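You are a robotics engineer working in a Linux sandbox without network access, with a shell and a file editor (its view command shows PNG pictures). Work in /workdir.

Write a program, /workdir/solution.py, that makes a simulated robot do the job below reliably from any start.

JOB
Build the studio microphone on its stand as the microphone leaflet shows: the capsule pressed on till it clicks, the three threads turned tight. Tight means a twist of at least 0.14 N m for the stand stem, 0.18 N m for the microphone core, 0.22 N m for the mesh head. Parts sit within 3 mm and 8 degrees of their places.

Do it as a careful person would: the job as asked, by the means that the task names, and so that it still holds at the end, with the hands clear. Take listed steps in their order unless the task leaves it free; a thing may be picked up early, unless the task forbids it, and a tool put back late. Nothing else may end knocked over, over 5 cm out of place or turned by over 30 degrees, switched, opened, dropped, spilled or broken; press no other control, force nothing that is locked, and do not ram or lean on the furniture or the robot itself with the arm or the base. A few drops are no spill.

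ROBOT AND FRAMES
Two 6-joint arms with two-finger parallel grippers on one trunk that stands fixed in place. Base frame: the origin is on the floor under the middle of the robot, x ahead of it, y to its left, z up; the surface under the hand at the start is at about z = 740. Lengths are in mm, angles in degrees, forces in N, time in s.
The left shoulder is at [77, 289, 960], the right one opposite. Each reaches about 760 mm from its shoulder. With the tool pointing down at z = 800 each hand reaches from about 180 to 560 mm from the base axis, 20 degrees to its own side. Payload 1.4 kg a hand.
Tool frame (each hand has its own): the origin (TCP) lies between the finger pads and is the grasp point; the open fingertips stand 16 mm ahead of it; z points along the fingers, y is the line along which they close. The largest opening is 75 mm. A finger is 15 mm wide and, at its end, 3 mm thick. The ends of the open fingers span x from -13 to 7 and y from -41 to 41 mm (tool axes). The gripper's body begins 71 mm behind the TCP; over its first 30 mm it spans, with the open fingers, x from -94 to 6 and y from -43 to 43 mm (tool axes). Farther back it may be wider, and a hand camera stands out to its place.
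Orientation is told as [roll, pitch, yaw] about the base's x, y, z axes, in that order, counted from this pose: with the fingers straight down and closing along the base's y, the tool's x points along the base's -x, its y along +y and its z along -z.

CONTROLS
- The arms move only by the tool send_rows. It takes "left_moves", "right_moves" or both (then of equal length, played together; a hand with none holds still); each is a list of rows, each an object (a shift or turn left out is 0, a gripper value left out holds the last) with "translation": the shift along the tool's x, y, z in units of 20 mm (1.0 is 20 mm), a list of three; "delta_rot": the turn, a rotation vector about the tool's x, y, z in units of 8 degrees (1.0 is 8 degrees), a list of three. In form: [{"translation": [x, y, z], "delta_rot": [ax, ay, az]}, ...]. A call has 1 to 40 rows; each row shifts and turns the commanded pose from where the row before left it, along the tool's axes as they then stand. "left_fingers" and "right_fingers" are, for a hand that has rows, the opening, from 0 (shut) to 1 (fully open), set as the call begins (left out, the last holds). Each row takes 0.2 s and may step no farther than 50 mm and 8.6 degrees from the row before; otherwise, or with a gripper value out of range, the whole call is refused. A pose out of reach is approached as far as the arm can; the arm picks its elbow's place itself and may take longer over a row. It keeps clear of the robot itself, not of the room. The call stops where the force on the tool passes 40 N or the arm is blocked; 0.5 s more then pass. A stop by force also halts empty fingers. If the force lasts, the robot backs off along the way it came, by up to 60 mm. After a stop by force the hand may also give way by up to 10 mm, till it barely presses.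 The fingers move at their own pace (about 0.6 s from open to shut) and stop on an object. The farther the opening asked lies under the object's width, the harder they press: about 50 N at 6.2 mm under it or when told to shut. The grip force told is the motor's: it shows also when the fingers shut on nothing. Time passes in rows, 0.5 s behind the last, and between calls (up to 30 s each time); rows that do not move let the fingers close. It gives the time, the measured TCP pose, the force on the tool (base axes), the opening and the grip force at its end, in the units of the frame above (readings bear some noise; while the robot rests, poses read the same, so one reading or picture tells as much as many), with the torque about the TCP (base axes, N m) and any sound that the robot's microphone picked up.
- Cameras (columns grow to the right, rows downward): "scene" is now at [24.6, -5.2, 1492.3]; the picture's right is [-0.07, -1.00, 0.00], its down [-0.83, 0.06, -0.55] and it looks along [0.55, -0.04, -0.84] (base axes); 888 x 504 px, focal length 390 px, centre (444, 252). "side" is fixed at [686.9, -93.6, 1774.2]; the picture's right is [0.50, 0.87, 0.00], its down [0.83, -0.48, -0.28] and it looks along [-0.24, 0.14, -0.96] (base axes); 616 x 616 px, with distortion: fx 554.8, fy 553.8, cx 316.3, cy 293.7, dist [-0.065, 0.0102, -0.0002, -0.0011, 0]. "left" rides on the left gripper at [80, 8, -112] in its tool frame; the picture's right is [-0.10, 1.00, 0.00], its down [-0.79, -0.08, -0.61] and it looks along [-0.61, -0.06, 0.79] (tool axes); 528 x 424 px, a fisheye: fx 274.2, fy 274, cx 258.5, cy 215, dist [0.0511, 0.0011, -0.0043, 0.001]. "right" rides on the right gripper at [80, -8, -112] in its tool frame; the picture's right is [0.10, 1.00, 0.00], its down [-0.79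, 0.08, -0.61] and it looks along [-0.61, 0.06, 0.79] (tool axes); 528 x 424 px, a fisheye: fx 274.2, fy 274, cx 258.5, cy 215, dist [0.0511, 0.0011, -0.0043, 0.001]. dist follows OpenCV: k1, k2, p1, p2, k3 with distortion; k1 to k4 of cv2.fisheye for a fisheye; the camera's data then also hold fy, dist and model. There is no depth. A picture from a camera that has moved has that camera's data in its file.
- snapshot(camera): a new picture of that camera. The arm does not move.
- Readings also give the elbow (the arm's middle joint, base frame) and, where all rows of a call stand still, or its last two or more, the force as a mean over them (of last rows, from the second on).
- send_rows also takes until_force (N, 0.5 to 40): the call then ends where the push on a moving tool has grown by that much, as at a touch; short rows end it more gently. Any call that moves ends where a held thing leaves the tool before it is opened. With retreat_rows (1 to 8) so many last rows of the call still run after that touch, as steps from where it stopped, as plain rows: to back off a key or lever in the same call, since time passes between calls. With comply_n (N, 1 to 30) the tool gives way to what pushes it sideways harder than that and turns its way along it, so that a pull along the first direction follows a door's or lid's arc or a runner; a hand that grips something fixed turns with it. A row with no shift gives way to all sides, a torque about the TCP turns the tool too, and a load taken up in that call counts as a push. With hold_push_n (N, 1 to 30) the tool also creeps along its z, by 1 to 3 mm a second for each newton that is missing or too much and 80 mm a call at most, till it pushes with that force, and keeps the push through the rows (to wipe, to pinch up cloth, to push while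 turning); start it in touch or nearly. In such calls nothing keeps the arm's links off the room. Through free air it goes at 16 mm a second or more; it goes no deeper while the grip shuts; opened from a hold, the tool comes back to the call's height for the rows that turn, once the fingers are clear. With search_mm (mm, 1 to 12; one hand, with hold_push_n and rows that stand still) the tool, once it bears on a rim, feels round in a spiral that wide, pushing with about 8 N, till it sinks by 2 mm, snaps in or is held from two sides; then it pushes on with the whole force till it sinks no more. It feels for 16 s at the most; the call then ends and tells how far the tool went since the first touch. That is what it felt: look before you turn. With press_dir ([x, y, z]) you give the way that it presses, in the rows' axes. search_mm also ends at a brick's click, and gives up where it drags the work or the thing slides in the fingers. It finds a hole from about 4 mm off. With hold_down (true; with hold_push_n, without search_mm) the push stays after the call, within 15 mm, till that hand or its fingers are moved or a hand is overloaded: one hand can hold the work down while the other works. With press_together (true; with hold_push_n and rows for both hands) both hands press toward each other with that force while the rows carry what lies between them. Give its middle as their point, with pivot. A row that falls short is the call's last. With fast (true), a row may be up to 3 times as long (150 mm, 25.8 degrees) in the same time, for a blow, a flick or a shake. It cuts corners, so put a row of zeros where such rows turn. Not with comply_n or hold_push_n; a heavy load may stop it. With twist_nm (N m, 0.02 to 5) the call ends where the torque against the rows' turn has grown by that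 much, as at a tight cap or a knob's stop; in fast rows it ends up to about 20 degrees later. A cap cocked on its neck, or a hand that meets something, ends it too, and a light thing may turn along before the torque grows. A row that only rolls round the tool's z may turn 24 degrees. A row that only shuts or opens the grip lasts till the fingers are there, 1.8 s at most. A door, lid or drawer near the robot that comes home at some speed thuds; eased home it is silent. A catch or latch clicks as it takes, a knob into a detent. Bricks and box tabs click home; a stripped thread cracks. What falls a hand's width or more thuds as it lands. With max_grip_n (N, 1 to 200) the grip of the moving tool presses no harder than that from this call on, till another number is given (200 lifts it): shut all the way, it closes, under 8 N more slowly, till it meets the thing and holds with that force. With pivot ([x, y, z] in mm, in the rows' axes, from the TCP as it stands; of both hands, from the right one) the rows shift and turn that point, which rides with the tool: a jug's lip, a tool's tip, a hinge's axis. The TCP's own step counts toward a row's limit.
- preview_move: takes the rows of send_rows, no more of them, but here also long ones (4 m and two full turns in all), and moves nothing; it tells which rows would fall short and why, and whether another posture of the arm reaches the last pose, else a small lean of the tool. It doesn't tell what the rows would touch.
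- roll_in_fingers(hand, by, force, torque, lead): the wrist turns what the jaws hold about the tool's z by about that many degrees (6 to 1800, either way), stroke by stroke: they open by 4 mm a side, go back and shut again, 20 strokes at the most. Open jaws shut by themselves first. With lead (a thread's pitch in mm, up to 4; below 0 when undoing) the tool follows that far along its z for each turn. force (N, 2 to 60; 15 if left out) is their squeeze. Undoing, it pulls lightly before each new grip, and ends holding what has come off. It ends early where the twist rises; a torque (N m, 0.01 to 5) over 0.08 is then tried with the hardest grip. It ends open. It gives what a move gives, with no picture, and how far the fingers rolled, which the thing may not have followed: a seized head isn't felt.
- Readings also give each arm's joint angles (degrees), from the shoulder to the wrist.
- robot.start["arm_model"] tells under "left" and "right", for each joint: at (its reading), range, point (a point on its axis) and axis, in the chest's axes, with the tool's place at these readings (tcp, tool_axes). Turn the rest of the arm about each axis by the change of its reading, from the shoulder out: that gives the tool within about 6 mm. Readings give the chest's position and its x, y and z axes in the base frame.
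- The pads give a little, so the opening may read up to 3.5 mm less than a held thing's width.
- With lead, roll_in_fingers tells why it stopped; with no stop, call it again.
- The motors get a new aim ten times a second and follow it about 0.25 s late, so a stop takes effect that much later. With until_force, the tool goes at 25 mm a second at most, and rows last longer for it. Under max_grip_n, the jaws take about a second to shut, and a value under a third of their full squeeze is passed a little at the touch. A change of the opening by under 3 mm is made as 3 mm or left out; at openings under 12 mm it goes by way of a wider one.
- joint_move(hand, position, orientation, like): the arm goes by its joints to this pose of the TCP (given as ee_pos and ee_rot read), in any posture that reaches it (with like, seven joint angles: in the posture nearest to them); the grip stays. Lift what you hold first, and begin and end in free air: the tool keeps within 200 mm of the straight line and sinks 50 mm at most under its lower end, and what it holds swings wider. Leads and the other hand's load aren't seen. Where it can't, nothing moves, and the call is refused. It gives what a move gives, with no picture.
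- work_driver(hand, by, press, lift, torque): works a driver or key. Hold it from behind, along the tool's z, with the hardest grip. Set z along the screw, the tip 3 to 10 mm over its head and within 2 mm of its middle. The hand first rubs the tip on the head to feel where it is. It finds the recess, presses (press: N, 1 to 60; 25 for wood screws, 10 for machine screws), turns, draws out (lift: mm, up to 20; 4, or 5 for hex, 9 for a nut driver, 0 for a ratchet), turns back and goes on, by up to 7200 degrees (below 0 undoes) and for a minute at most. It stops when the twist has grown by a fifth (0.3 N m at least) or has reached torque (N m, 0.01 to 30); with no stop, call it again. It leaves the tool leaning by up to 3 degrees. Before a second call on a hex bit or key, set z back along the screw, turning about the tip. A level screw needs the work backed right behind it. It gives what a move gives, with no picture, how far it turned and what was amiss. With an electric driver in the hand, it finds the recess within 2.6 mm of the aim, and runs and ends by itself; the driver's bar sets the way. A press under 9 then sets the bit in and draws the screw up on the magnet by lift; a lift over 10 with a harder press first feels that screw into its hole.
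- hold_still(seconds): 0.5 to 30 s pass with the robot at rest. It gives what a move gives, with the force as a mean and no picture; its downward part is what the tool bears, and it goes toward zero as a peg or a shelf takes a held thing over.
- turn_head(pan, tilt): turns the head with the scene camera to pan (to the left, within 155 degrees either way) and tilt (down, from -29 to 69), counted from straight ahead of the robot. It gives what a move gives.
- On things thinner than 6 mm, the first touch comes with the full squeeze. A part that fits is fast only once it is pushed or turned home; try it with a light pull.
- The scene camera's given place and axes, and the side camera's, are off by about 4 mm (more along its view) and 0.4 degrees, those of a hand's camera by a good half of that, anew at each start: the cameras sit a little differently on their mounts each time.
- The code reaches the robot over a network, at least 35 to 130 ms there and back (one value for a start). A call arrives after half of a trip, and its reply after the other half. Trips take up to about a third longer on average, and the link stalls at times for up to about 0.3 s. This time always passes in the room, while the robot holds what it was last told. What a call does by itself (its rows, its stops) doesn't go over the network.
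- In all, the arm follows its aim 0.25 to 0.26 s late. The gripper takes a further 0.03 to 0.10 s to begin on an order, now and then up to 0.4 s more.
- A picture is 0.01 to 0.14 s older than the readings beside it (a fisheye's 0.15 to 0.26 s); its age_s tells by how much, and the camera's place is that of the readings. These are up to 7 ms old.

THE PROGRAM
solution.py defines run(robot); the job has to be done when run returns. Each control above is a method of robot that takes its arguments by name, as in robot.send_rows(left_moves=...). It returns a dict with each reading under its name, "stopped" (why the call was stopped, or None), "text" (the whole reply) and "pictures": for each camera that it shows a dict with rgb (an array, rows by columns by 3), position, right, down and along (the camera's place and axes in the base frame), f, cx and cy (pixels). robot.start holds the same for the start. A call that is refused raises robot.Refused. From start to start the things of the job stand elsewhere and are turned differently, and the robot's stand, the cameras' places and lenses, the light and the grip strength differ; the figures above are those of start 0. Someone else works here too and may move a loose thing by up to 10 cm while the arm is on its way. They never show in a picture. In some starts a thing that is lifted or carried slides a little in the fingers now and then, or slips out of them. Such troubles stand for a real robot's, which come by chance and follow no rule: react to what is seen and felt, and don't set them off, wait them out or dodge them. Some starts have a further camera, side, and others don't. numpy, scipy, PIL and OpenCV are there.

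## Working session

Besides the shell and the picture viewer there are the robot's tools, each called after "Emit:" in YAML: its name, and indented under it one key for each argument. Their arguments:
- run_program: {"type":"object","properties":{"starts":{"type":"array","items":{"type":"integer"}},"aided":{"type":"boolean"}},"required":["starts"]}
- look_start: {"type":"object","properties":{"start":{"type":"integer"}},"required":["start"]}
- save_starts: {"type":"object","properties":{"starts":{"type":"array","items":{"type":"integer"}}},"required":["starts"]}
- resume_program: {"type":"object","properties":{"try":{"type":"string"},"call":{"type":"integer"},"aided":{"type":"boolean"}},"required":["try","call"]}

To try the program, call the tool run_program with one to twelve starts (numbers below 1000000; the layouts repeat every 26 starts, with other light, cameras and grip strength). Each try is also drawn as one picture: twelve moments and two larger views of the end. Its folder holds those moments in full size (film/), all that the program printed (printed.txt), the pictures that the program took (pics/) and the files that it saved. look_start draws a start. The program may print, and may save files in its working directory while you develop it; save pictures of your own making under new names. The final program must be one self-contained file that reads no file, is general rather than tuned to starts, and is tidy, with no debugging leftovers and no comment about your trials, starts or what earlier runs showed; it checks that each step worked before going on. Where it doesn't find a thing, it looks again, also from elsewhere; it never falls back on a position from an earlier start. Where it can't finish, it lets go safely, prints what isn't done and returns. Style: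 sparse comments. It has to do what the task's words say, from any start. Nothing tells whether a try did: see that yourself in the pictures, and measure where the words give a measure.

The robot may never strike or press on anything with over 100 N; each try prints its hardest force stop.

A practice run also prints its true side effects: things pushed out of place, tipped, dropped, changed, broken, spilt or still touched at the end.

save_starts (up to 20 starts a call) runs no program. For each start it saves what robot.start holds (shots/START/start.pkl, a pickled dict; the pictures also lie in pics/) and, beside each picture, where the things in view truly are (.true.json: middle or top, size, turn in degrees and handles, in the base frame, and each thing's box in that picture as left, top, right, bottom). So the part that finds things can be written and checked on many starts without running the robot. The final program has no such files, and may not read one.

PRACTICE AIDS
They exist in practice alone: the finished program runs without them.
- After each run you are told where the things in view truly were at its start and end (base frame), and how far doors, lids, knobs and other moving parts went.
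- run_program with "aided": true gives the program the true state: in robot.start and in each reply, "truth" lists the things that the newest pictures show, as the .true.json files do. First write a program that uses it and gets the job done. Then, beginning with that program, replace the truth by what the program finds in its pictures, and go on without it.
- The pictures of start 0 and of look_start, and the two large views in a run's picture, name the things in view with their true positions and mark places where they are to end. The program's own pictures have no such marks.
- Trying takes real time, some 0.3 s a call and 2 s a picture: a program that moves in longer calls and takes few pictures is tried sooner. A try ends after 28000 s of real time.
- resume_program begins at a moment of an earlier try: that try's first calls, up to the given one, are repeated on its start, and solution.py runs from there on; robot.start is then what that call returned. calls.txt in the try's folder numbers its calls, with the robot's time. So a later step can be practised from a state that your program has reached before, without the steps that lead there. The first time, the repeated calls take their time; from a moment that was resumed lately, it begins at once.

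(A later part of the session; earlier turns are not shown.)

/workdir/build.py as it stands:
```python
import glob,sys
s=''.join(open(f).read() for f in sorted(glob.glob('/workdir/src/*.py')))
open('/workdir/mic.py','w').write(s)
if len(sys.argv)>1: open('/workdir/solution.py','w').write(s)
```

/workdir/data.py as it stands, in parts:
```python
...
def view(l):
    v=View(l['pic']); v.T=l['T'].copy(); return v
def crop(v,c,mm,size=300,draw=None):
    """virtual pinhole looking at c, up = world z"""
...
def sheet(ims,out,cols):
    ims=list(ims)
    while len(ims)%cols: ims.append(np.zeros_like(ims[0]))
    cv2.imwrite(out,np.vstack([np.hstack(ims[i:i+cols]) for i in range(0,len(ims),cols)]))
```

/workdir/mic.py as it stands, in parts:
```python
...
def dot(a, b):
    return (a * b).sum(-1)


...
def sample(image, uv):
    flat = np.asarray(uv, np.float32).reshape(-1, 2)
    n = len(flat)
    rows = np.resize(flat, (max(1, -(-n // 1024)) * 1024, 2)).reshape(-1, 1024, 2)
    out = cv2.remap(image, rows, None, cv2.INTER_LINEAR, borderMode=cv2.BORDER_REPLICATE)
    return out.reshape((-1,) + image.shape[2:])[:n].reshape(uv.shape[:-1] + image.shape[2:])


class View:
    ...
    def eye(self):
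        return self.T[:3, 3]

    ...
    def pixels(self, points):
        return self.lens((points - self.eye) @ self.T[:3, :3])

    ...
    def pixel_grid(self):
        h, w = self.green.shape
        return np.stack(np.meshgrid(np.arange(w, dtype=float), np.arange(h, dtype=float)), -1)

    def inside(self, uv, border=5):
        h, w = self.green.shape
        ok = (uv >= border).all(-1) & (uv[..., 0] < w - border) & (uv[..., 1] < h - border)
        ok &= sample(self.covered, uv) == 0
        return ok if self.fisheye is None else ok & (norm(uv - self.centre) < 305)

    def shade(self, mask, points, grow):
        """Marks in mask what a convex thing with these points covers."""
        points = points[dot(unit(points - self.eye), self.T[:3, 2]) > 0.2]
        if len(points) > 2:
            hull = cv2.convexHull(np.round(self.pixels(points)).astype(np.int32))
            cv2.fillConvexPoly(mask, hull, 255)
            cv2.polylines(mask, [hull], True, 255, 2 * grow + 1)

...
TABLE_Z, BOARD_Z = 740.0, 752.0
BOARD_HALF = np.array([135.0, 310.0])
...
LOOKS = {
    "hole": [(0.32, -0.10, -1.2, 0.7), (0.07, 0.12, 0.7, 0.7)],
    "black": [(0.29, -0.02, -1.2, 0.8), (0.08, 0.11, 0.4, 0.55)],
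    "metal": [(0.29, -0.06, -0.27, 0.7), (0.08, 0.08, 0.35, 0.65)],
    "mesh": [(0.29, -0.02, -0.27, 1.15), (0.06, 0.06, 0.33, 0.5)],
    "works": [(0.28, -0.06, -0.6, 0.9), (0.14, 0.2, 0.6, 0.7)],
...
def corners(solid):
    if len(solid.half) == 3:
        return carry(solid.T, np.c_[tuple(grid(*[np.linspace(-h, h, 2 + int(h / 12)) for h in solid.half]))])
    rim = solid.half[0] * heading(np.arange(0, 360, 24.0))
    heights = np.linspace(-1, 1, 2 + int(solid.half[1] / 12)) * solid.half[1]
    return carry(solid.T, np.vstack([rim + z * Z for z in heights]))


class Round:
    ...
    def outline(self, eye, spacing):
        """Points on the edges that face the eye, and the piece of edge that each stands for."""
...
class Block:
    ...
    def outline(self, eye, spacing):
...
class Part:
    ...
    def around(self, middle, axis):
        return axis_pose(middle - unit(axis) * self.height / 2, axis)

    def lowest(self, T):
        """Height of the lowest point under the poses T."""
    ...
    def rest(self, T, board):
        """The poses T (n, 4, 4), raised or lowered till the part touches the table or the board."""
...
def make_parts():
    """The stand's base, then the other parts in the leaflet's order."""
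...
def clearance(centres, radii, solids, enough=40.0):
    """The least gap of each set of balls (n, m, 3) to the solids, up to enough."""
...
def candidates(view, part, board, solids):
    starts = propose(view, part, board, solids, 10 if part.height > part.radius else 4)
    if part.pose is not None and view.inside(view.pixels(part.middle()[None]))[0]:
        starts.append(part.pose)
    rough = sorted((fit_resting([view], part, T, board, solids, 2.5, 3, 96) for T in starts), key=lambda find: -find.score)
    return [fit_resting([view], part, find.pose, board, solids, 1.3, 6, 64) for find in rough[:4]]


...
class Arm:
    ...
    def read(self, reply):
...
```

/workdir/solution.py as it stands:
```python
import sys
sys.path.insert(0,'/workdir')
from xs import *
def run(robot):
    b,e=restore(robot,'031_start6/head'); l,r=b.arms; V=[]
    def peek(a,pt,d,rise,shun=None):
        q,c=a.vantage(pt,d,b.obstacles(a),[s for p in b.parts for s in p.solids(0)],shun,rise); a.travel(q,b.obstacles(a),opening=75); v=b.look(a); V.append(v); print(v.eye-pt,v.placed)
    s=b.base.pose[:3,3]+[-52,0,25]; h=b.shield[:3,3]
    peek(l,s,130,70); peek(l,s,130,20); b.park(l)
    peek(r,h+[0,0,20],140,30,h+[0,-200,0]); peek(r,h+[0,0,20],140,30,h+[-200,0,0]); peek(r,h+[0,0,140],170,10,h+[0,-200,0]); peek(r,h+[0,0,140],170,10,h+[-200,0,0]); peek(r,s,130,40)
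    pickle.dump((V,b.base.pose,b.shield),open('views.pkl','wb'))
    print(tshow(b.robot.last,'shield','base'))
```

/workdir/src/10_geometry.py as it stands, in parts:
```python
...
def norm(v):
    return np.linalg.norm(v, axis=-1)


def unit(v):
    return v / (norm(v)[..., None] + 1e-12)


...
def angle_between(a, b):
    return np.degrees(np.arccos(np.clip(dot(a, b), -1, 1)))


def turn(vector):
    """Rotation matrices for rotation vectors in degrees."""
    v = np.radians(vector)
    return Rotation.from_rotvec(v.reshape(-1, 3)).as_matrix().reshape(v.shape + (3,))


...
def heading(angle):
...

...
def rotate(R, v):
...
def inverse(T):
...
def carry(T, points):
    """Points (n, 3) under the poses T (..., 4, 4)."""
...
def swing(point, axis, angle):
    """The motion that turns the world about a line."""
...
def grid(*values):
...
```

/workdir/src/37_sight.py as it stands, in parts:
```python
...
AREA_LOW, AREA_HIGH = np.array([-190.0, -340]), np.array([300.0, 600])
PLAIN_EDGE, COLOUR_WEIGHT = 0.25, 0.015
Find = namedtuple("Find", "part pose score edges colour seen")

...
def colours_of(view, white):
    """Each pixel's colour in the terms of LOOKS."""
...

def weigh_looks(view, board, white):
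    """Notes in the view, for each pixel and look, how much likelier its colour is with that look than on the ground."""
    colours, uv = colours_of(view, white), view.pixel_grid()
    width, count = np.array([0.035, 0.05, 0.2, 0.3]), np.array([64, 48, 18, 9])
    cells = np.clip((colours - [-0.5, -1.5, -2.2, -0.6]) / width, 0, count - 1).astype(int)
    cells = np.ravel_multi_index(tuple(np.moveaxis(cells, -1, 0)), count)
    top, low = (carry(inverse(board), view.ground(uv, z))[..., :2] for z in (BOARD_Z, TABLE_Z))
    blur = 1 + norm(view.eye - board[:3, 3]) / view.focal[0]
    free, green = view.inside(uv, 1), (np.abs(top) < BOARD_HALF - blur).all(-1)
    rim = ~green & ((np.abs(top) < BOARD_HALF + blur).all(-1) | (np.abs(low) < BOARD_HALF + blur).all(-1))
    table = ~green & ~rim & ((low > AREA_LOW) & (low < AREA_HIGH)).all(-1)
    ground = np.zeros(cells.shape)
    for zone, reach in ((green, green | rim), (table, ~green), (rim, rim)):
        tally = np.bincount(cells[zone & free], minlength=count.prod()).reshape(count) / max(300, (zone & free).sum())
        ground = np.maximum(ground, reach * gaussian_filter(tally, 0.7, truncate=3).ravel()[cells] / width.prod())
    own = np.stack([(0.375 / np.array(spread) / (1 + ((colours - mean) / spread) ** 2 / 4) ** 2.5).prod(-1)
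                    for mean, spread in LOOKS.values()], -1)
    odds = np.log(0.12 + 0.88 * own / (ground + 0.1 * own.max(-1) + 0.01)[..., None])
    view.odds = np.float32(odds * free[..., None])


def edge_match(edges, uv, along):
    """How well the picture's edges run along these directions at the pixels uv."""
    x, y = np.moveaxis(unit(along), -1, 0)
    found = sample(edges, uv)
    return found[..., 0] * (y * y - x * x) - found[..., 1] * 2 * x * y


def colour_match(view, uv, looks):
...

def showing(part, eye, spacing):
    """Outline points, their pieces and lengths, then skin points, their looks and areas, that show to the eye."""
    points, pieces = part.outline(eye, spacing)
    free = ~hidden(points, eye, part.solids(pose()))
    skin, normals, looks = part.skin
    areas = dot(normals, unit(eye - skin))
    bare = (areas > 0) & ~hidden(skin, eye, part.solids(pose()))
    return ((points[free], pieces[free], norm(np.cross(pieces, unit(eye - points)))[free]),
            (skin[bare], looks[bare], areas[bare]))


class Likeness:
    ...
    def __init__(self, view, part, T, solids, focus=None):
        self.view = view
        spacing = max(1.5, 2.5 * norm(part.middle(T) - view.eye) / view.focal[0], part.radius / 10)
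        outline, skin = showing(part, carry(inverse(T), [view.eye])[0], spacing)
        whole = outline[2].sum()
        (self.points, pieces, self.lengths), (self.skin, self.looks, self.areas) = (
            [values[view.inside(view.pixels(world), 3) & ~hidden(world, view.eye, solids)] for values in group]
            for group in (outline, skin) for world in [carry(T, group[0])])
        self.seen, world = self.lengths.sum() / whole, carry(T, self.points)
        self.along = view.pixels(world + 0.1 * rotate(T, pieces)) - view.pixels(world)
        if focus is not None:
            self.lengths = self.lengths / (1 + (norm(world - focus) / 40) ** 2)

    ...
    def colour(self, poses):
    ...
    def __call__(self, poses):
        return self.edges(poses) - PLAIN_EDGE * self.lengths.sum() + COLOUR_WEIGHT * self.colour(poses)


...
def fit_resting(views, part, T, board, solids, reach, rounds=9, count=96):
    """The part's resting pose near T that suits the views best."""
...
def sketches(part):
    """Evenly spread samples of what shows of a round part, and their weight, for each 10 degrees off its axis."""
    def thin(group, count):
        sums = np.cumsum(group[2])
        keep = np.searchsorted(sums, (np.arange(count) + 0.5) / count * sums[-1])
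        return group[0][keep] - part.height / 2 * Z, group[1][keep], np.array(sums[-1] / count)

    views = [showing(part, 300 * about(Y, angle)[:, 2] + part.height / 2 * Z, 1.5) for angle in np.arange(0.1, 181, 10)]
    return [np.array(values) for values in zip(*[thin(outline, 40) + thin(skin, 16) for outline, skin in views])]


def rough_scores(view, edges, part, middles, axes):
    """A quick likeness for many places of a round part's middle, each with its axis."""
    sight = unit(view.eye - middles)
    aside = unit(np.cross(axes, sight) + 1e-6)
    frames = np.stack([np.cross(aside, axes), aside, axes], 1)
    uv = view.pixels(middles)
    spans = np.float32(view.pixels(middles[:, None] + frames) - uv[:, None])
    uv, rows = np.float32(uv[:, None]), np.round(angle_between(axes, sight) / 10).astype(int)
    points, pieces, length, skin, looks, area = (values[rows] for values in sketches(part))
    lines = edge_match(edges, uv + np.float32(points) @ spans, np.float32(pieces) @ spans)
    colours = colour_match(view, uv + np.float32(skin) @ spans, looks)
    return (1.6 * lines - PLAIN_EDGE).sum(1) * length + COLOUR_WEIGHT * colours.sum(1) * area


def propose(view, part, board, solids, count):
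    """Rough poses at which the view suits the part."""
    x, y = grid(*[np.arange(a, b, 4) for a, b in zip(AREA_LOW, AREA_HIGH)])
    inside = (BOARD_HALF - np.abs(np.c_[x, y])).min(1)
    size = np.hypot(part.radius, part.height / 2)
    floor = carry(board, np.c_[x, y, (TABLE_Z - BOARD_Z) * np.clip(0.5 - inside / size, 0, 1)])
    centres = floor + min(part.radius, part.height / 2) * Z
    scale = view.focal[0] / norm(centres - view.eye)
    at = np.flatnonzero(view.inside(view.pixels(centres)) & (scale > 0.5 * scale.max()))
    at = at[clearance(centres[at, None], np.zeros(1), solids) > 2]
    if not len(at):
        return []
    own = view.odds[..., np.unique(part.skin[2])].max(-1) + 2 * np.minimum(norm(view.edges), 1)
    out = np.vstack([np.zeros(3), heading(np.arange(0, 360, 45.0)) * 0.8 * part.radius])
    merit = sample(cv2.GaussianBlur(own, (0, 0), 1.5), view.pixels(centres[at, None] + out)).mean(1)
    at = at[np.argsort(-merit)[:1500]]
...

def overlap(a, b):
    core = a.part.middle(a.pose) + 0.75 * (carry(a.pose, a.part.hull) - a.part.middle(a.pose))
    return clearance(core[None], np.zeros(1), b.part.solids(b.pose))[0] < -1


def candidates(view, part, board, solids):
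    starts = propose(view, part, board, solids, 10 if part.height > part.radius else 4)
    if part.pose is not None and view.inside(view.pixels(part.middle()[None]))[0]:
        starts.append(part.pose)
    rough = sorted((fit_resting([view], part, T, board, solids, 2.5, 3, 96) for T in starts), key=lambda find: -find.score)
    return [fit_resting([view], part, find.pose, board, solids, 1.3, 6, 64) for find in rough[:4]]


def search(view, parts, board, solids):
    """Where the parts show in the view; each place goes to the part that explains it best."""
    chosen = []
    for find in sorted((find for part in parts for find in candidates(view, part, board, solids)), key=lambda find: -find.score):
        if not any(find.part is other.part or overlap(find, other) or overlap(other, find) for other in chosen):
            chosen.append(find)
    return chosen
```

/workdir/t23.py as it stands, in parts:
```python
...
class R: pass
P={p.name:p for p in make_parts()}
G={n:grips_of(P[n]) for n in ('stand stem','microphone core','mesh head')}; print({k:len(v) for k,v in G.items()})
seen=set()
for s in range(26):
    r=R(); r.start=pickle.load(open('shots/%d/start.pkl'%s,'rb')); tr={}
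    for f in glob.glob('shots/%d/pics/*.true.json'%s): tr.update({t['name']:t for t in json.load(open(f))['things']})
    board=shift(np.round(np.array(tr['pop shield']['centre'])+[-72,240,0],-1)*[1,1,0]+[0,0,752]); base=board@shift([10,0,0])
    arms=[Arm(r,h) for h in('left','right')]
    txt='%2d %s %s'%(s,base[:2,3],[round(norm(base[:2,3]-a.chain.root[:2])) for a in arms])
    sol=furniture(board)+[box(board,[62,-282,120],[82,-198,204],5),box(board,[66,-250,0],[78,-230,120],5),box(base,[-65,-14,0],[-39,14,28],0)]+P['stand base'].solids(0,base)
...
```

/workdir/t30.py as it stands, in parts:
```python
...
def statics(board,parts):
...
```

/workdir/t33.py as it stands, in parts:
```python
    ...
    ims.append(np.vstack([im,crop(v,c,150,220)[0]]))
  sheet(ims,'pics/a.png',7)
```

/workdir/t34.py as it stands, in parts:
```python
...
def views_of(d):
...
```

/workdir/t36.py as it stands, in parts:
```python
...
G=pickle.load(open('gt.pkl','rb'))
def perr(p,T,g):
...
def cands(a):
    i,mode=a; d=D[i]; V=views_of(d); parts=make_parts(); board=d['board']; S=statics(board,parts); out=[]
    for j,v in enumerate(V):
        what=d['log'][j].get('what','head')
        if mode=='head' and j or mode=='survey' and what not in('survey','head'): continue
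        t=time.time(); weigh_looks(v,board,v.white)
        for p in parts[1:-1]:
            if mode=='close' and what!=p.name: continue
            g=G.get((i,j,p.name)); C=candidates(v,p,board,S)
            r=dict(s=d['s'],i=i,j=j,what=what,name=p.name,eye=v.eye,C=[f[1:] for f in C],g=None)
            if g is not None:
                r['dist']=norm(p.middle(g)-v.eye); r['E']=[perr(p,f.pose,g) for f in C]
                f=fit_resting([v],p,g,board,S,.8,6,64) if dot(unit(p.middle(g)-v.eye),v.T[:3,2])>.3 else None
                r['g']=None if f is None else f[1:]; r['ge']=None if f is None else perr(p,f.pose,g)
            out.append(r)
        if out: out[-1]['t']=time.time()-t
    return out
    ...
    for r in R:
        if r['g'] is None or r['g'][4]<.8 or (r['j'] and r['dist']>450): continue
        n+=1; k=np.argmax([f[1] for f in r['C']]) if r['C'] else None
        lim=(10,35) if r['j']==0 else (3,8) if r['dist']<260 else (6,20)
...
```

```bash
cd /workdir; python3 - <<'EOF'
s=open('src/37_sight.py').read()
a=s.index('def weigh_looks'); b=s.index('def edge_match')
s=s[:a]+'''def weigh_looks(view, board, white, solids):
    """Notes in the view, for each pixel and look, how much likelier its colour is with that look than on the ground."""
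    colours, uv = colours_of(view, white), view.pixel_grid()
    width, count = np.array([0.035, 0.05, 0.2, 0.4]), np.array([64, 48, 18, 7])
    cells = np.clip((colours - [-0.5, -1.5, -2.2, -0.6]) / width, 0, count - 1).astype(int)
    cells = np.ravel_multi_index(tuple(np.moveaxis(cells, -1, 0)), count)
    top, low = (carry(inverse(board), view.ground(uv, z))[..., :2] for z in (BOARD_Z, TABLE_Z))
    far = norm(low - carry(inverse(board), [view.eye])[0, :2]) ** 2 + (view.eye[2] - TABLE_Z) ** 2
    blur = 1 + norm(view.eye - board[:3, 3]) / view.focal[0]
    green = (np.abs(top) < BOARD_HALF - blur).all(-1)
    rim = ~green & ((np.abs(top) < BOARD_HALF + blur).all(-1) | (np.abs(low) < BOARD_HALF + blur).all(-1))
    table = ~green & ~rim & ((low > AREA_LOW) & (low < AREA_HIGH)).all(-1)
    known = np.zeros_like(view.covered)
    for solid in solids:
        view.shade(known, corners(solid), 1)
    free, ground = view.inside(uv, 1), np.zeros(cells.shape)
    for zone, reach in ((green, green | rim), (table, ~green), (rim, 0.4 * rim)):
        zone = zone & free & (known == 0)
        tally = np.bincount(cells[zone], far[zone], count.prod()).reshape(count) / (far[zone].sum() + 1)
        ground = np.maximum(ground, reach * gaussian_filter(tally, 0.7, truncate=3).ravel()[cells] / width.prod())
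    own = np.stack([(0.375 / np.array(spread) / (1 + ((colours - mean) / spread) ** 2 / 4) ** 2.5).prod(-1)
                    for mean, spread in LOOKS.values()], -1)
    odds = np.log(0.12 + 0.88 * own / (0.2 * ground + 0.1 * own.max(-1) + 0.003)[..., None])
    view.odds = np.float32(odds * (free & (green | rim | table))[..., None])


'''+s[b:]
a=s.index('def propose'); b=s.index('def overlap')
s=s[:a]+'''def likely_spots(view, part, board, solids):
    """The spots (x, y in the board's frame) where the view shows most of the part's colours and most edges."""
    spots = np.c_[tuple(grid(*[np.arange(a, b, 4) for a, b in zip(AREA_LOW, AREA_HIGH)]))]
    centres = carry(board, np.c_[spots, np.full(len(spots), min(part.radius, part.height / 2) - 5)])
    at = np.flatnonzero(view.inside(view.pixels(centres)) & (norm(centres - view.eye) < 4 * view.focal[0]))
    at = at[clearance(centres[at, None] + 5 * Z, np.zeros(1), solids) > 2]
    own = view.odds[..., np.unique(part.skin[2])].max(-1) + 2 * np.minimum(norm(view.edges), 1)
    out = np.vstack([np.zeros(3), heading(np.arange(0, 360, 45.0)) * 0.8 * part.radius])
    merit = sample(cv2.GaussianBlur(own, (0, 0), 1.5), view.pixels(centres[at, None] + out)).mean(1)
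    return spots[at[np.argsort(-merit)[:2000]]]


def ways_to_lie(part, spots):
    """Middles and axes, in the board's frame, of the part at these spots: level, or tipped over the board's edge."""
    ways = heading(np.arange(0, 180 if part.either_way else 360, 10.0 if part.height > 70 else 15.0))
    axes = np.vstack([Z, -Z, ways if part.height > part.radius else ways[:0]])
    spots, axes = np.repeat(spots, len(axes), 0), np.tile(axes, (len(spots), 1))
    beyond = np.abs(spots) - BOARD_HALF
    out, beyond = np.eye(3)[beyond.argmax(1)] * np.sign(np.c_[spots, spots[:, 0]]), beyond.max(1)
    extent = np.where(axes[:, 2] == 0, np.abs(dot(axes, out)) * part.height / 2, part.radius)
    tips = (beyond > -4) & (beyond < extent)
    angle = np.degrees(np.arcsin((BOARD_Z - TABLE_Z) / np.maximum(beyond + extent, 18)))
    axes = np.vstack([axes, rotate(turn(np.cross(Z, out[tips]) * angle[tips, None]), axes[tips])])
    floor = np.r_[beyond > 0, tips[tips]] * (TABLE_Z - BOARD_Z)
    return np.c_[np.vstack([spots, spots[tips]]), floor - part.lowest(part.around(np.zeros(3), axes))], axes


def propose(view, part, board, solids, count):
    """Rough poses at which the view suits the part."""
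    spots, found = likely_spots(view, part, board, solids), []
    if not len(spots):
        return found
    middles, axes = ways_to_lie(part, spots)
    middles, axes = carry(board, middles), axes @ board[:3, :3].T
    edges = cv2.GaussianBlur(view.edges, (0, 0), 1.3 * view.focal[0] / np.percentile(norm(middles - view.eye), 20))
    scores = rough_scores(view, edges, part, middles, axes)
    while len(found) < count and scores.max() > 0:
        middle, axis = middles[scores.argmax()], axes[scores.argmax()]
        near = norm(middles - middle) < 0.5 * np.hypot(part.radius, part.height / 2) + 4
        scores[near] *= np.where(axes[near] @ axis > 0.85, 0, 0.85)
        along = part.around(middle + np.outer(np.arange(-16, 17, 2), unit(view.eye - middle)), axis)
        found.append(along[np.abs(part.rest(along, board) - along)[:, 2, 3].argmin()])
    return found


'''+s[b:]
open('src/37_sight.py','w').write(s)
s=open('t36.py').read()
s=s.replace("weigh_looks(v,board,v.white)","weigh_looks(v,board,v.white,S)")
open('t36.py','w').write(s)
EOF
python3 build.py; time python3 t36.py head; time python3 t36.py close
```

```text
0/0 stand stem d797 466mm 172deg sc 103 e 0.68 c 0.48 seen 1.00 | true 3 1 sc 18 e 0.27 c 0.79 seen 1.00
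0/0 microphone core d1028 617mm 116deg sc 212 e 0.80 c -0.38 seen 1.00 | true 1 2 sc 178 e 0.59 c 0.77 seen 1.00
3/0 stand stem d961 552mm 101deg sc 88 e 0.60 c 0.48 seen 1.00 | true 1 2 sc 45 e 0.42 c 0.55 seen 1.00
3/0 microphone core d879 490mm 91deg sc 203 e 0.74 c -0.76 seen 1.00 | true 3 4 sc 124 e 0.50 c 0.25 seen 1.00
3/0 sleeve d821 337mm 89deg sc 338 e 1.27 c -0.39 seen 1.00 | true 4 0 sc 248 e 0.91 c 0.56 seen 1.00
1/0 stand stem d844 121mm 83deg sc 95 e 0.67 c -0.13 seen 1.00 | true 3 1 sc 76 e 0.53 c 0.77 seen 1.00
1/0 microphone core d797 314mm 105deg sc 245 e 0.89 c -0.61 seen 1.00 | true 6 7 sc 187 e 0.62 c 0.52 seen 1.00
11/0 stand stem d813 131mm 128deg sc 90 e 0.65 c -0.02 seen 1.00 | true 2 6 sc 17 e 0.30 c 0.26 seen 1.00
13/0 stand stem d897 568mm 168deg sc 58 e 0.82 c -0.33 seen 0.50 | true 1 4 sc 21 e 0.33 c 0.18 seen 1.00
13/0 microphone core d839 158mm 85deg sc 196 e 0.69 c -0.02 seen 1.00 | true 3 1 sc 153 e 0.55 c 0.35 seen 1.00
13/0 sleeve d782 538mm 87deg sc 301 e 1.18 c -0.36 seen 1.00 | true 2 4 sc 271 e 1.00 c 0.30 seen 1.00
13/0 mesh head d982 1mm 180deg sc 359 e 1.09 c 0.59 seen 1.00 | true 0 1 sc 354 e 1.04 c 1.12 seen 1.00
14/0 stand stem d821 173mm 22deg sc 81 e 0.66 c -0.71 seen 1.00 | true 2 3 sc 36 e 0.40 c 0.12 seen 1.00
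14/0 microphone core d814 149mm 93deg sc 135 e 0.58 c -0.53 seen 1.00 | true 4 1 sc 129 e 0.52 c 0.35 seen 1.00
18/0 stand stem d904 118mm 73deg sc 90 e 0.57 c 0.84 seen 1.00 | true 3 3 sc 34 e 0.34 c 0.76 seen 1.00
18/0 microphone core d849 83mm 91deg sc 200 e 0.69 c -0.18 seen 1.00 | true 6 2 sc 95 e 0.43 c 0.32 seen 1.00
2/0 stand stem d868 213mm 83deg sc 78 e 0.55 c 0.63 seen 1.00 | true 3 3 sc 69 e 0.50 c 0.78 seen 1.00
2/0 microphone core d871 97mm 90deg sc 164 e 0.64 c -0.38 seen 1.00 | true 2 2 sc 81 e 0.40 c 0.34 seen 1.00
20/0 stand stem d857 356mm 19deg sc 100 e 0.68 c -0.08 seen 1.00 | true 3 1 sc 60 e 0.42 c 1.25 seen 1.00
20/0 microphone core d813 192mm 86deg sc 170 e 0.62 c -0.02 seen 1.00 | true 3 2 sc 120 e 0.49 c 0.50 seen 1.00
20/0 mesh head d997 401mm 8deg sc 262 e 0.87 c 0.14 seen 1.00 | true 2 2 sc 243 e 0.74 c 1.36 seen 1.00
21/0 stand stem d874 105mm 106deg sc 104 e 0.74 c 1.24 seen 1.00 | true 3 3 sc 33 e 0.34 c 0.77 seen 1.00
21/0 microphone core d819 225mm 94deg sc 166 e 0.62 c -0.24 seen 1.00 | true 5 2 sc 131 e 0.51 c 0.52 seen 1.00
21/0 capsule d1022 5mm 35deg sc 143 e 1.04 c -0.67 seen 1.00 | true 2 5 sc 113 e 0.90 c -0.48 seen 1.00
41/0 stand stem d881 171mm 157deg sc 112 e 0.68 c 0.82 seen 1.00 | true 3 4 sc 20 e 0.30 c 0.46 seen 1.00
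41/0 microphone core d850 396mm 87deg sc 216 e 0.80 c -0.31 seen 1.00 | true 4 3 sc 153 e 0.54 c 0.72 seen 1.00
5/0 stand stem d817 319mm 57deg sc 84 e 0.55 c 0.95 seen 1.00 | true 4 1 sc 67 e 0.52 c 0.22 seen 1.00
27 of 91 time 4.733452375118549
0/10 sleeve d171 276mm 90deg sc 51 e 0.59 c -1.05 seen 0.73 | true 0 1 sc 251 e 1.03 c 0.16 seen 1.00
1/7 microphone core d228 155mm 159deg sc 63 e 0.28 c 1.31 seen 0.74 | true 1 2 sc 143 e 0.61 c 0.06 seen 1.00
13/4 stand stem d172 557mm 151deg sc 62 e 0.51 c 0.31 seen 1.00 | true 0 0 sc 103 e 0.71 c 0.29 seen 1.00
13/6 rubber damper d170 10mm 12deg sc 127 e 1.18 c -0.69 seen 1.00 | true 5 6 sc 140 e 1.28 c -0.71 seen 1.00
13/10 sleeve d172 548mm 85deg sc 240 e 0.89 c 0.63 seen 1.00 | true 0 1 sc 224 e 1.00 c -0.86 seen 1.00
14/17 mesh head d235 15mm 90deg sc 104 e 0.67 c -0.09 seen 1.00 | true 2 0 sc 98 e 0.59 c -0.43 seen 1.00
18/14 trim ring d214 25mm 0deg sc 280 e 1.15 c 1.26 seen 1.00 | true 20 0 sc -23 e 0.20 c -0.90 seen 1.00
18/18 mesh head d173 16mm 91deg sc 237 e 0.87 c 0.28 seen 1.00 | true 1 3 sc 141 e 0.70 c -0.13 seen 1.00
2/4 stand stem d171 4mm 4deg sc 95 e 0.74 c 0.12 seen 1.00 | true 4 4 sc 95 e 0.74 c 0.13 seen 1.00
2/17 mesh head d232 17mm 90deg sc 229 e 0.81 c 0.65 seen 1.00 | true 2 0 sc 220 e 0.88 c 0.48 seen 1.00
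20/11 microphone core d231 167mm 53deg sc 63 e 0.34 c 1.48 seen 0.51 | true 1 1 sc 143 e 0.65 c -0.20 seen 1.00
20/12 microphone core d172 153mm 24deg sc 67 e 0.39 c 1.22 seen 0.58 | true 0 0 sc 195 e 0.73 c 0.34 seen 1.00
20/18 mesh head d173 18mm 90deg sc 200 e 0.80 c -0.15 seen 1.00 | true 0 1 sc 150 e 0.75 c -0.06 seen 1.00
21/3 stand stem d229 147mm 101deg sc 66 e 0.50 c 0.47 seen 1.00 | true 1 3 sc 128 e 0.79 c 0.65 seen 1.00
21/6 microphone core d172 239mm 4deg sc 75 e 0.62 c -0.49 seen 0.65 | true 0 0 sc 218 e 0.82 c 0.08 seen 1.00
4/3 stand stem d232 20mm 178deg sc 111 e 0.71 c 0.47 seen 1.00 | true 2 3 sc 100 e 0.73 c 0.84 seen 1.00
4/8 microphone core d171 330mm 76deg sc 24 e 0.31 c 0.00 seen 1.00 | true 0 0 sc 300 e 1.07 c -0.02 seen 1.00
5/6 sleeve d173 399mm 90deg sc 89 e 0.73 c -0.48 seen 0.70 | true 1 0 sc 199 e 0.96 c -0.68 seen 1.00
5/10 stand stem d171 20mm 180deg sc 90 e 0.66 c 0.13 seen 1.00 | true 0 1 sc 119 e 0.78 c 0.45 seen 1.00
19 of 172 time 0.8634677659506085
real	0m34.808s
user	1m0.351s
sys	0m3.407s

real	1m36.725s
user	2m49.715s
sys	0m5.956s
```

```bash
cd /workdir; cat > t32.py <<'EOF'
from t36 import *
ims=[]; S={d['s']:i for i,d in enumerate(D)}
for a in sys.argv[1:]:
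    s,j,*n=a.split('/'); i=S[int(s)]; j=int(j); d=D[i]; v=views_of(d)[j]; parts=make_parts(); board=d['board']; St=statics(board,parts); weigh_looks(v,board,v.white,St)
    p=parts[int(n[0])] if n else [p for p in parts if p.name==d['log'][j]['what']][0]; g=G[i,j,p.name]; c=p.middle(g)
    sp=likely_spots(v,p,board,St); k=np.flatnonzero(norm(sp-carry(inverse(board),[c])[0,:2])<4); P=propose(v,p,board,St,10)
    print(a,'rank',k[:1],[('%.0f/%.0f'%perr(p,T,g)) for T in P])
    im,px=crop(v,c,150,220); C=candidates(v,p,board,St)
    for T,col in [(g,(0,255,255))]+[(max(C,key=lambda f:f.score).pose,(255,0,255))]*bool(C):
        for u in px(carry(T,p.outline(carry(inverse(T),[v.eye])[0],3)[0])): cv2.circle(im,tuple(u.round().astype(int)),0,col,-1)
    cv2.putText(im,a,(3,12),0,.45,(255,255,255))
    own=v.odds[...,np.unique(p.skin[2])].max(-1); al=v.odds.max(-1)
    v.rgb=np.dstack([own*50+120,al*50+120,al*50+120]).astype(np.float32)
    ims.append(np.vstack([im,crop(v,c,150,220)[0]]))
sheet(ims,'pics/a.png',7)
EOF
python3 t32.py 0/10 1/7 13/4 13/6 13/10 14/17 18/18 2/17 20/12 20/18 21/3 4/8 5/6 5/10
```

```text
0/10 rank [] ['298/90', '258/90', '592/90', '635/43', '298/90', '281/90', '569/90', '568/90', '592/90', '558/88']
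1/7 rank [475] ['158/145', '159/168', '340/139', '180/45', '212/57', '23/11', '143/57', '233/135', '170/12', '371/135']
13/4 rank [292] ['611/41', '358/89', '564/157', '624/22', '540/127', '617/40', '465/68', '580/85', '489/173', '549/89']
13/6 rank [1278] ['10/16', '8/16', '18/16', '19/16', '141/38', '25/16', '15/38', '125/38', '17/16', '137/38']
13/10 rank [] ['549/89', '524/89', '547/89', '494/74', '572/89', '492/74', '564/90', '524/89', '573/89', '480/66']
14/17 rank [384] ['12/180', '37/90', '3/0', '26/90', '9/90', '149/164', '15/90', '124/90', '170/144', '12/90']
18/18 rank [467] ['458/178', '2/2', '5/91', '19/91', '478/178', '2/178', '121/89', '319/90', '31/88', '8/89']
2/17 rank [592] ['2/0', '2/180', '32/180', '22/90', '138/90', '31/90', '75/180', '6/90', '32/0', '171/0']
20/12 rank [414] ['157/88', '127/88', '347/140', '125/78', '143/33', '332/135', '84/78', '99/111', '143/127', '193/24']
20/18 rank [1035] ['23/85', '19/85', '15/178', '157/95', '138/159', '139/95', '131/108', '46/72', '157/85', '130/159']
21/3 rank [136] ['141/98', '404/157', '146/112', '71/98', '423/89', '143/83', '263/83', '668/158', '633/83', '554/23']
4/8 rank [4] ['197/100', '322/17', '11/24', '170/61', '328/76', '351/119', '177/128', '202/42', '200/76', '305/156']
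5/6 rank [] ['391/90', '373/80', '371/90', '405/90', '485/65', '223/90', '368/90', '526/85', '462/65', '411/90']
5/10 rank [73] ['433/145', '476/92', '184/50', '21/175', '411/145', '217/88', '470/92', '195/115', '168/130', '187/115']
```

View /workdir/pics/a.png

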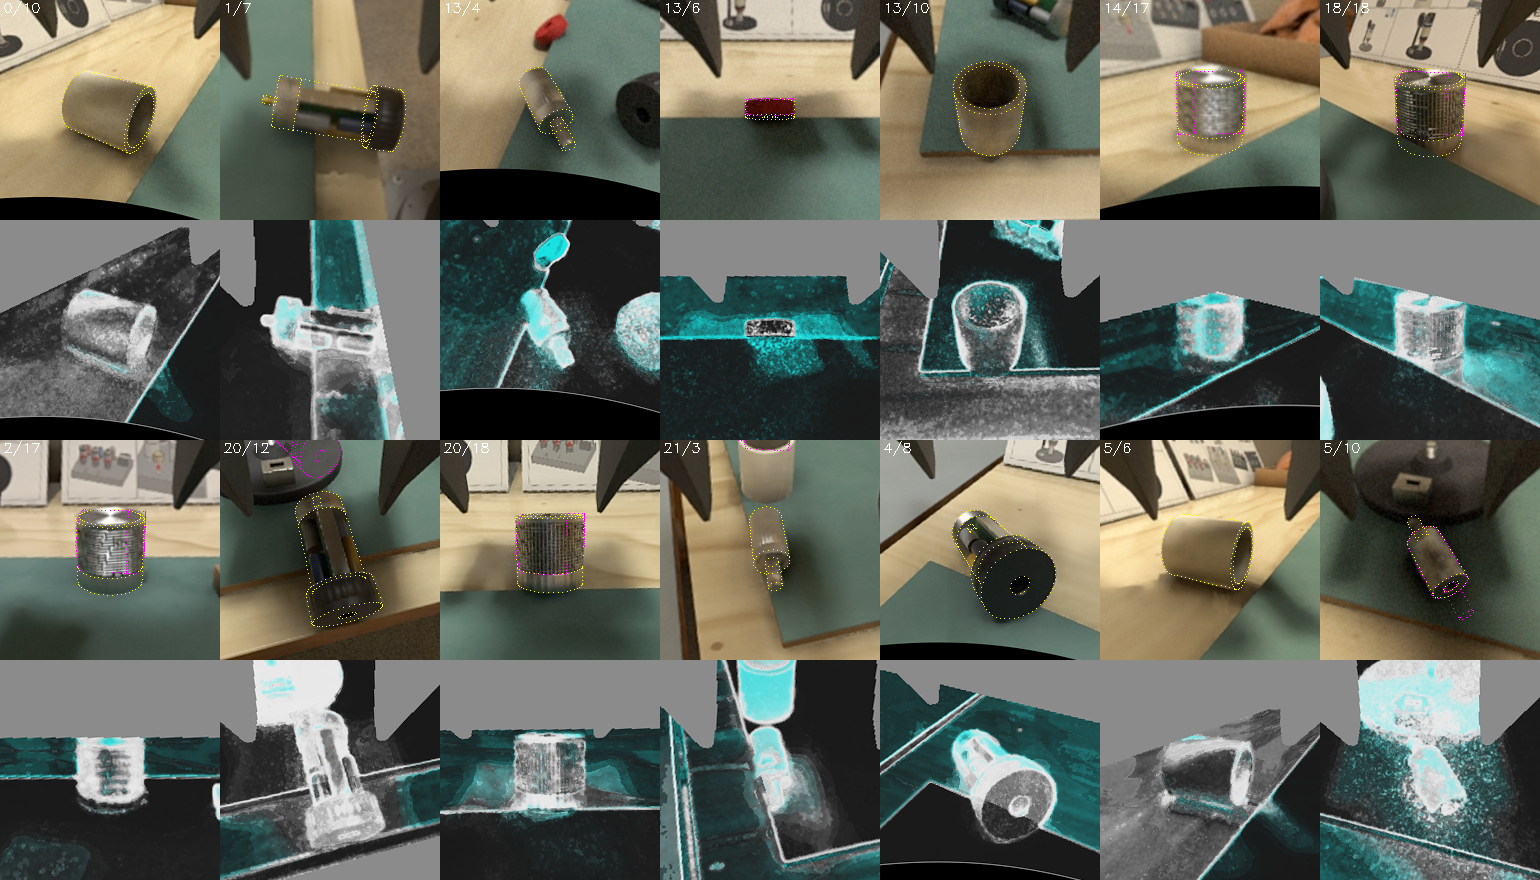

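```bash
cd /workdir; python3 - <<'EOF'
s=open('src/37_sight.py').read()
s=s.replace("PLAIN_EDGE, COLOUR_WEIGHT = 0.25, 0.015\n","PLAIN_EDGE = 0.25\n")
s=s.replace('''def showing(''','''def colour_weight(view, point):
    """What a square mm of colour counts against a mm of edge; edges blur first with distance."""
    return 0.005 + 0.022 * norm(point - view.eye) / view.focal[0]


def showing(''')
s=s.replace('''        self.view = view
        spacing''','''        self.view, self.balance = view, colour_weight(view, part.middle(T))
        spacing''')
s=s.replace("+ COLOUR_WEIGHT * self.colour(poses)","+ self.balance * self.colour(poses)")
a=s.index('def rough_scores'); b=s.index('def ways_to_lie')
s=s[:a]+'''def rough_scores(view, edges, part, middles, axes):
    """A quick likeness for many places of a round part's middle, each with its axis."""
    sight, uv = view.eye - middles, view.pixels(middles)
    aside = unit(np.cross(axes, sight) + 1e-6)
    frames = np.stack([np.cross(aside, axes), aside, axes], 1)
    spans = np.float32(np.dstack([view.pixels(middles[:, None] + frames) - uv[:, None],
                                  frames @ (sight / dot(sight, sight)[:, None])[..., None]]))
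    rows = np.round(angle_between(axes, unit(sight)) / 10).astype(int)
    points, pieces, length, skin, looks, area = (values[rows] for values in sketches(part))
    points, skin = (np.float32(uv[:, None]) + q[..., :2] / (1 - q[..., 2:]) for q in (points @ spans, skin @ spans))
    lines, colours = edge_match(edges, points, pieces @ spans[..., :2]), colour_match(view, skin, looks)
    return (1.6 * lines - PLAIN_EDGE).sum(1) * length + colour_weight(view, middles) * colours.sum(1) * area


def likely_spots(view, part, board, solids):
    """The spots (x, y in the board's frame) where the view shows most of the part's colours and most edges."""
    spots = np.c_[tuple(grid(*[np.arange(a, b, 4) for a, b in zip(AREA_LOW, AREA_HIGH)]))]
    centres = carry(board, np.c_[spots, np.full(len(spots), min(part.radius, part.height / 2) - 5)])
    at = np.flatnonzero(view.inside(view.pixels(centres)) & (norm(centres - view.eye) < view.range))
    at = at[clearance(centres[at, None] + 5 * Z, np.zeros(1), solids) > 2]
    own = view.odds[..., np.unique(part.skin[2])].max(-1) + 2 * np.minimum(norm(view.edges), 1)
    out = np.vstack([np.zeros(3), heading(np.arange(0, 360, 45.0)) * 0.8 * part.radius])
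    merit = sample(cv2.GaussianBlur(own, (0, 0), 1.5), view.pixels(centres[at, None] + out)).mean(1)
    if part.pose is not None:
        merit += 9 * (norm(centres[at] - part.middle()) < 25)
    return spots[at[np.argsort(-merit)[:2000]]]


'''+s[b:]
s=s.replace("return group[0][keep] - part.height / 2 * Z, group[1][keep], np.array(sums[-1] / count)","return group[0][keep] - part.height / 2 * Z, group[1][keep], sums[-1] / count")
s=s.replace("    return [np.array(values) for values in zip(*[thin(outline, 40) + thin(skin, 16) for outline, skin in views])]","    columns = map(np.array, zip(*[thin(outline, 40) + thin(skin, 16) for outline, skin in views]))\n    return [np.float32(values) if values.dtype == float else values for values in columns]")
a=s.index('def candidates'); b=s.index('def search')
s=s[:a]+'''def candidates(view, part, board, solids):
    """The few poses of the part that suit the view best."""
    def fit(starts, *effort):
        return sorted((fit_resting([view], part, T, board, solids, *effort) for T in starts), key=lambda find: -find.score)

    starts = propose(view, part, board, solids, 12 if part.height > part.radius else 4)
    if part.pose is not None and view.inside(view.pixels(part.middle()[None]))[0]:
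        starts.append(part.pose)
    starts = [find.pose for find in fit(starts, 2.5, 3, 96)[:5]]
    if starts and not part.either_way:
        body = max(part.bands, key=lambda band: band.high - band.low)
        starts.append(starts[0] @ swing((body.low + body.high) / 2 * Z, X, 180))
    return fit(starts, 1.3, 6, 64)


'''+s[b:]
open('src/37_sight.py','w').write(s)
s=open('t36.py').read()
s=s.replace("t=time.time(); weigh","v.range=1300 if j==0 else 520 if what=='survey' else 330\n        t=time.time(); weigh")
s=s.replace("g=G.get((i,j,p.name)); C=","g=G.get((i,j,p.name)); p.pose=None; C=")
s=s.replace("n=bad=0\n","""n=bad=0
    P={p.name:p for p in make_parts()}
    for key,grp in itertools.groupby(R,lambda r:(r['i'],r['j'])):
        grp=list(grp); chosen=[]
        for r in grp: r['k']=None
        for sc,r,k in sorted([(f[1],r,k) for r in grp for k,f in enumerate(r['C'])],key=lambda x:-x[0]):
            f=Find(P[r['name']],*r['C'][k])
            if not any(f.part is o.part or overlap(f,o) or overlap(o,f) for o in chosen): chosen.append(f); r['k']=k
""")
s=s.replace("k=np.argmax([f[1] for f in r['C']]) if r['C'] else None","k=r['k']").replace("r['dist']>450","r['dist']>500")
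open('t36.py','w').write(s)
EOF
python3 build.py; time python3 t36.py head; time python3 t36.py close
```

```text
0/0 stand stem d797 none | true 3 2 sc 52 e 0.26 c 0.79 seen 1.00
3/0 stand stem d961 119mm 62deg sc 56 e 0.41 c 0.29 seen 1.00 | true 1 4 sc 78 e 0.41 c 0.58 seen 1.00
3/0 microphone core d879 279mm 93deg sc 283 e 0.43 c 1.45 seen 0.84 | true 3 5 sc 161 e 0.50 c 0.26 seen 1.00
3/0 mesh head d1010 0mm 178deg sc 523 e 1.12 c 1.02 seen 1.00 | true 1 1 sc 468 e 1.18 c 0.50 seen 1.00
1/0 stand stem d844 389mm 73deg sc 117 e 0.56 c 0.66 seen 1.00 | true 2 1 sc 110 e 0.53 c 0.76 seen 1.00
1/0 microphone core d797 200mm 80deg sc 242 e 0.36 c 1.57 seen 0.85 | true 5 6 sc 242 e 0.62 c 0.52 seen 1.00
11/0 stand stem d813 308mm 50deg sc 113 e 0.46 c 0.78 seen 1.00 | true 10 16 sc 84 e 0.41 c 0.65 seen 1.00
13/0 stand stem d897 none | true 1 2 sc 37 e 0.29 c 0.40 seen 1.00
13/0 microphone core d839 204mm 92deg sc 202 e 0.36 c 1.33 seen 0.84 | true 3 2 sc 196 e 0.55 c 0.35 seen 1.00
14/0 stand stem d821 190mm 26deg sc 94 e 0.60 c 0.22 seen 1.00 | true 3 3 sc 39 e 0.39 c 0.11 seen 1.00
14/0 microphone core d814 149mm 93deg sc 267 e 0.46 c 1.35 seen 0.85 | true 4 1 sc 169 e 0.52 c 0.35 seen 1.00
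18/0 stand stem d904 none | true 3 3 sc 80 e 0.34 c 0.75 seen 1.00
18/0 microphone core d849 228mm 93deg sc 307 e 0.45 c 1.47 seen 0.85 | true 5 3 sc 134 e 0.42 c 0.30 seen 1.00
2/0 stand stem d868 226mm 96deg sc 154 e 0.58 c 0.99 seen 1.00 | true 3 4 sc 112 e 0.50 c 0.78 seen 1.00
2/0 microphone core d871 296mm 91deg sc 226 e 0.34 c 1.46 seen 0.84 | true 2 2 sc 130 e 0.40 c 0.35 seen 1.00
20/0 microphone core d813 152mm 78deg sc 294 e 0.42 c 1.55 seen 0.84 | true 3 2 sc 185 e 0.49 c 0.51 seen 1.00
21/0 stand stem d874 198mm 117deg sc 112 e 0.61 c 0.43 seen 1.00 | true 3 3 sc 72 e 0.29 c 0.81 seen 1.00
21/0 microphone core d819 152mm 93deg sc 289 e 0.41 c 1.46 seen 0.84 | true 4 3 sc 208 e 0.50 c 0.56 seen 1.00
21/0 capsule d1022 3mm 85deg sc 134 e 1.06 c 0.48 seen 1.00 | true 2 3 sc 95 e 0.87 c -0.34 seen 1.00
41/0 stand stem d881 none | true 3 4 sc 43 e 0.29 c 0.47 seen 1.00
5/0 microphone core d893 200mm 95deg sc 222 e 0.36 c 1.47 seen 0.84 | true 2 1 sc 211 e 0.46 c 0.68 seen 1.00
21 of 91 time 5.959616385973417
1/7 microphone core d228 155mm 159deg sc 111 e 0.28 c 1.31 seen 0.73 | true 1 2 sc 144 e 0.61 c 0.05 seen 1.00
13/6 rubber damper d170 10mm 12deg sc 124 e 1.18 c -0.74 seen 1.00 | true 5 6 sc 140 e 1.29 c -0.73 seen 1.00
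14/17 mesh head d235 32mm 92deg sc 105 e 0.52 c 0.05 seen 1.00 | true 2 0 sc 90 e 0.59 c -0.43 seen 1.00
18/14 trim ring d214 25mm 0deg sc 285 e 1.15 c 1.26 seen 1.00 | true 21 0 sc -25 e 0.21 c -0.92 seen 1.00
2/4 stand stem d171 4mm 3deg sc 118 e 0.77 c 0.12 seen 1.00 | true 4 3 sc 117 e 0.76 c 0.11 seen 1.00
20/11 microphone core d231 165mm 96deg sc 113 e 0.29 c 1.34 seen 0.59 | true 1 1 sc 137 e 0.65 c -0.22 seen 1.00
20/12 microphone core d172 152mm 21deg sc 104 e 0.42 c 1.22 seen 0.58 | true 0 0 sc 198 e 0.73 c 0.32 seen 1.00
20/18 mesh head d173 1mm 178deg sc 144 e 0.70 c -0.46 seen 1.00 | true 0 1 sc 150 e 0.76 c -0.06 seen 1.00
21/6 microphone core d172 133mm 6deg sc 96 e 0.24 c 1.55 seen 0.61 | true 0 0 sc 220 e 0.82 c 0.11 seen 1.00
4/3 stand stem d232 20mm 178deg sc 115 e 0.71 c 0.48 seen 1.00 | true 2 3 sc 108 e 0.74 c 0.82 seen 1.00
10 of 172 time 0.8807339106483021
real	0m42.995s
user	1m17.647s
sys	0m2.494s

real	1m37.469s
user	2m54.590s
sys	0m3.666s
```

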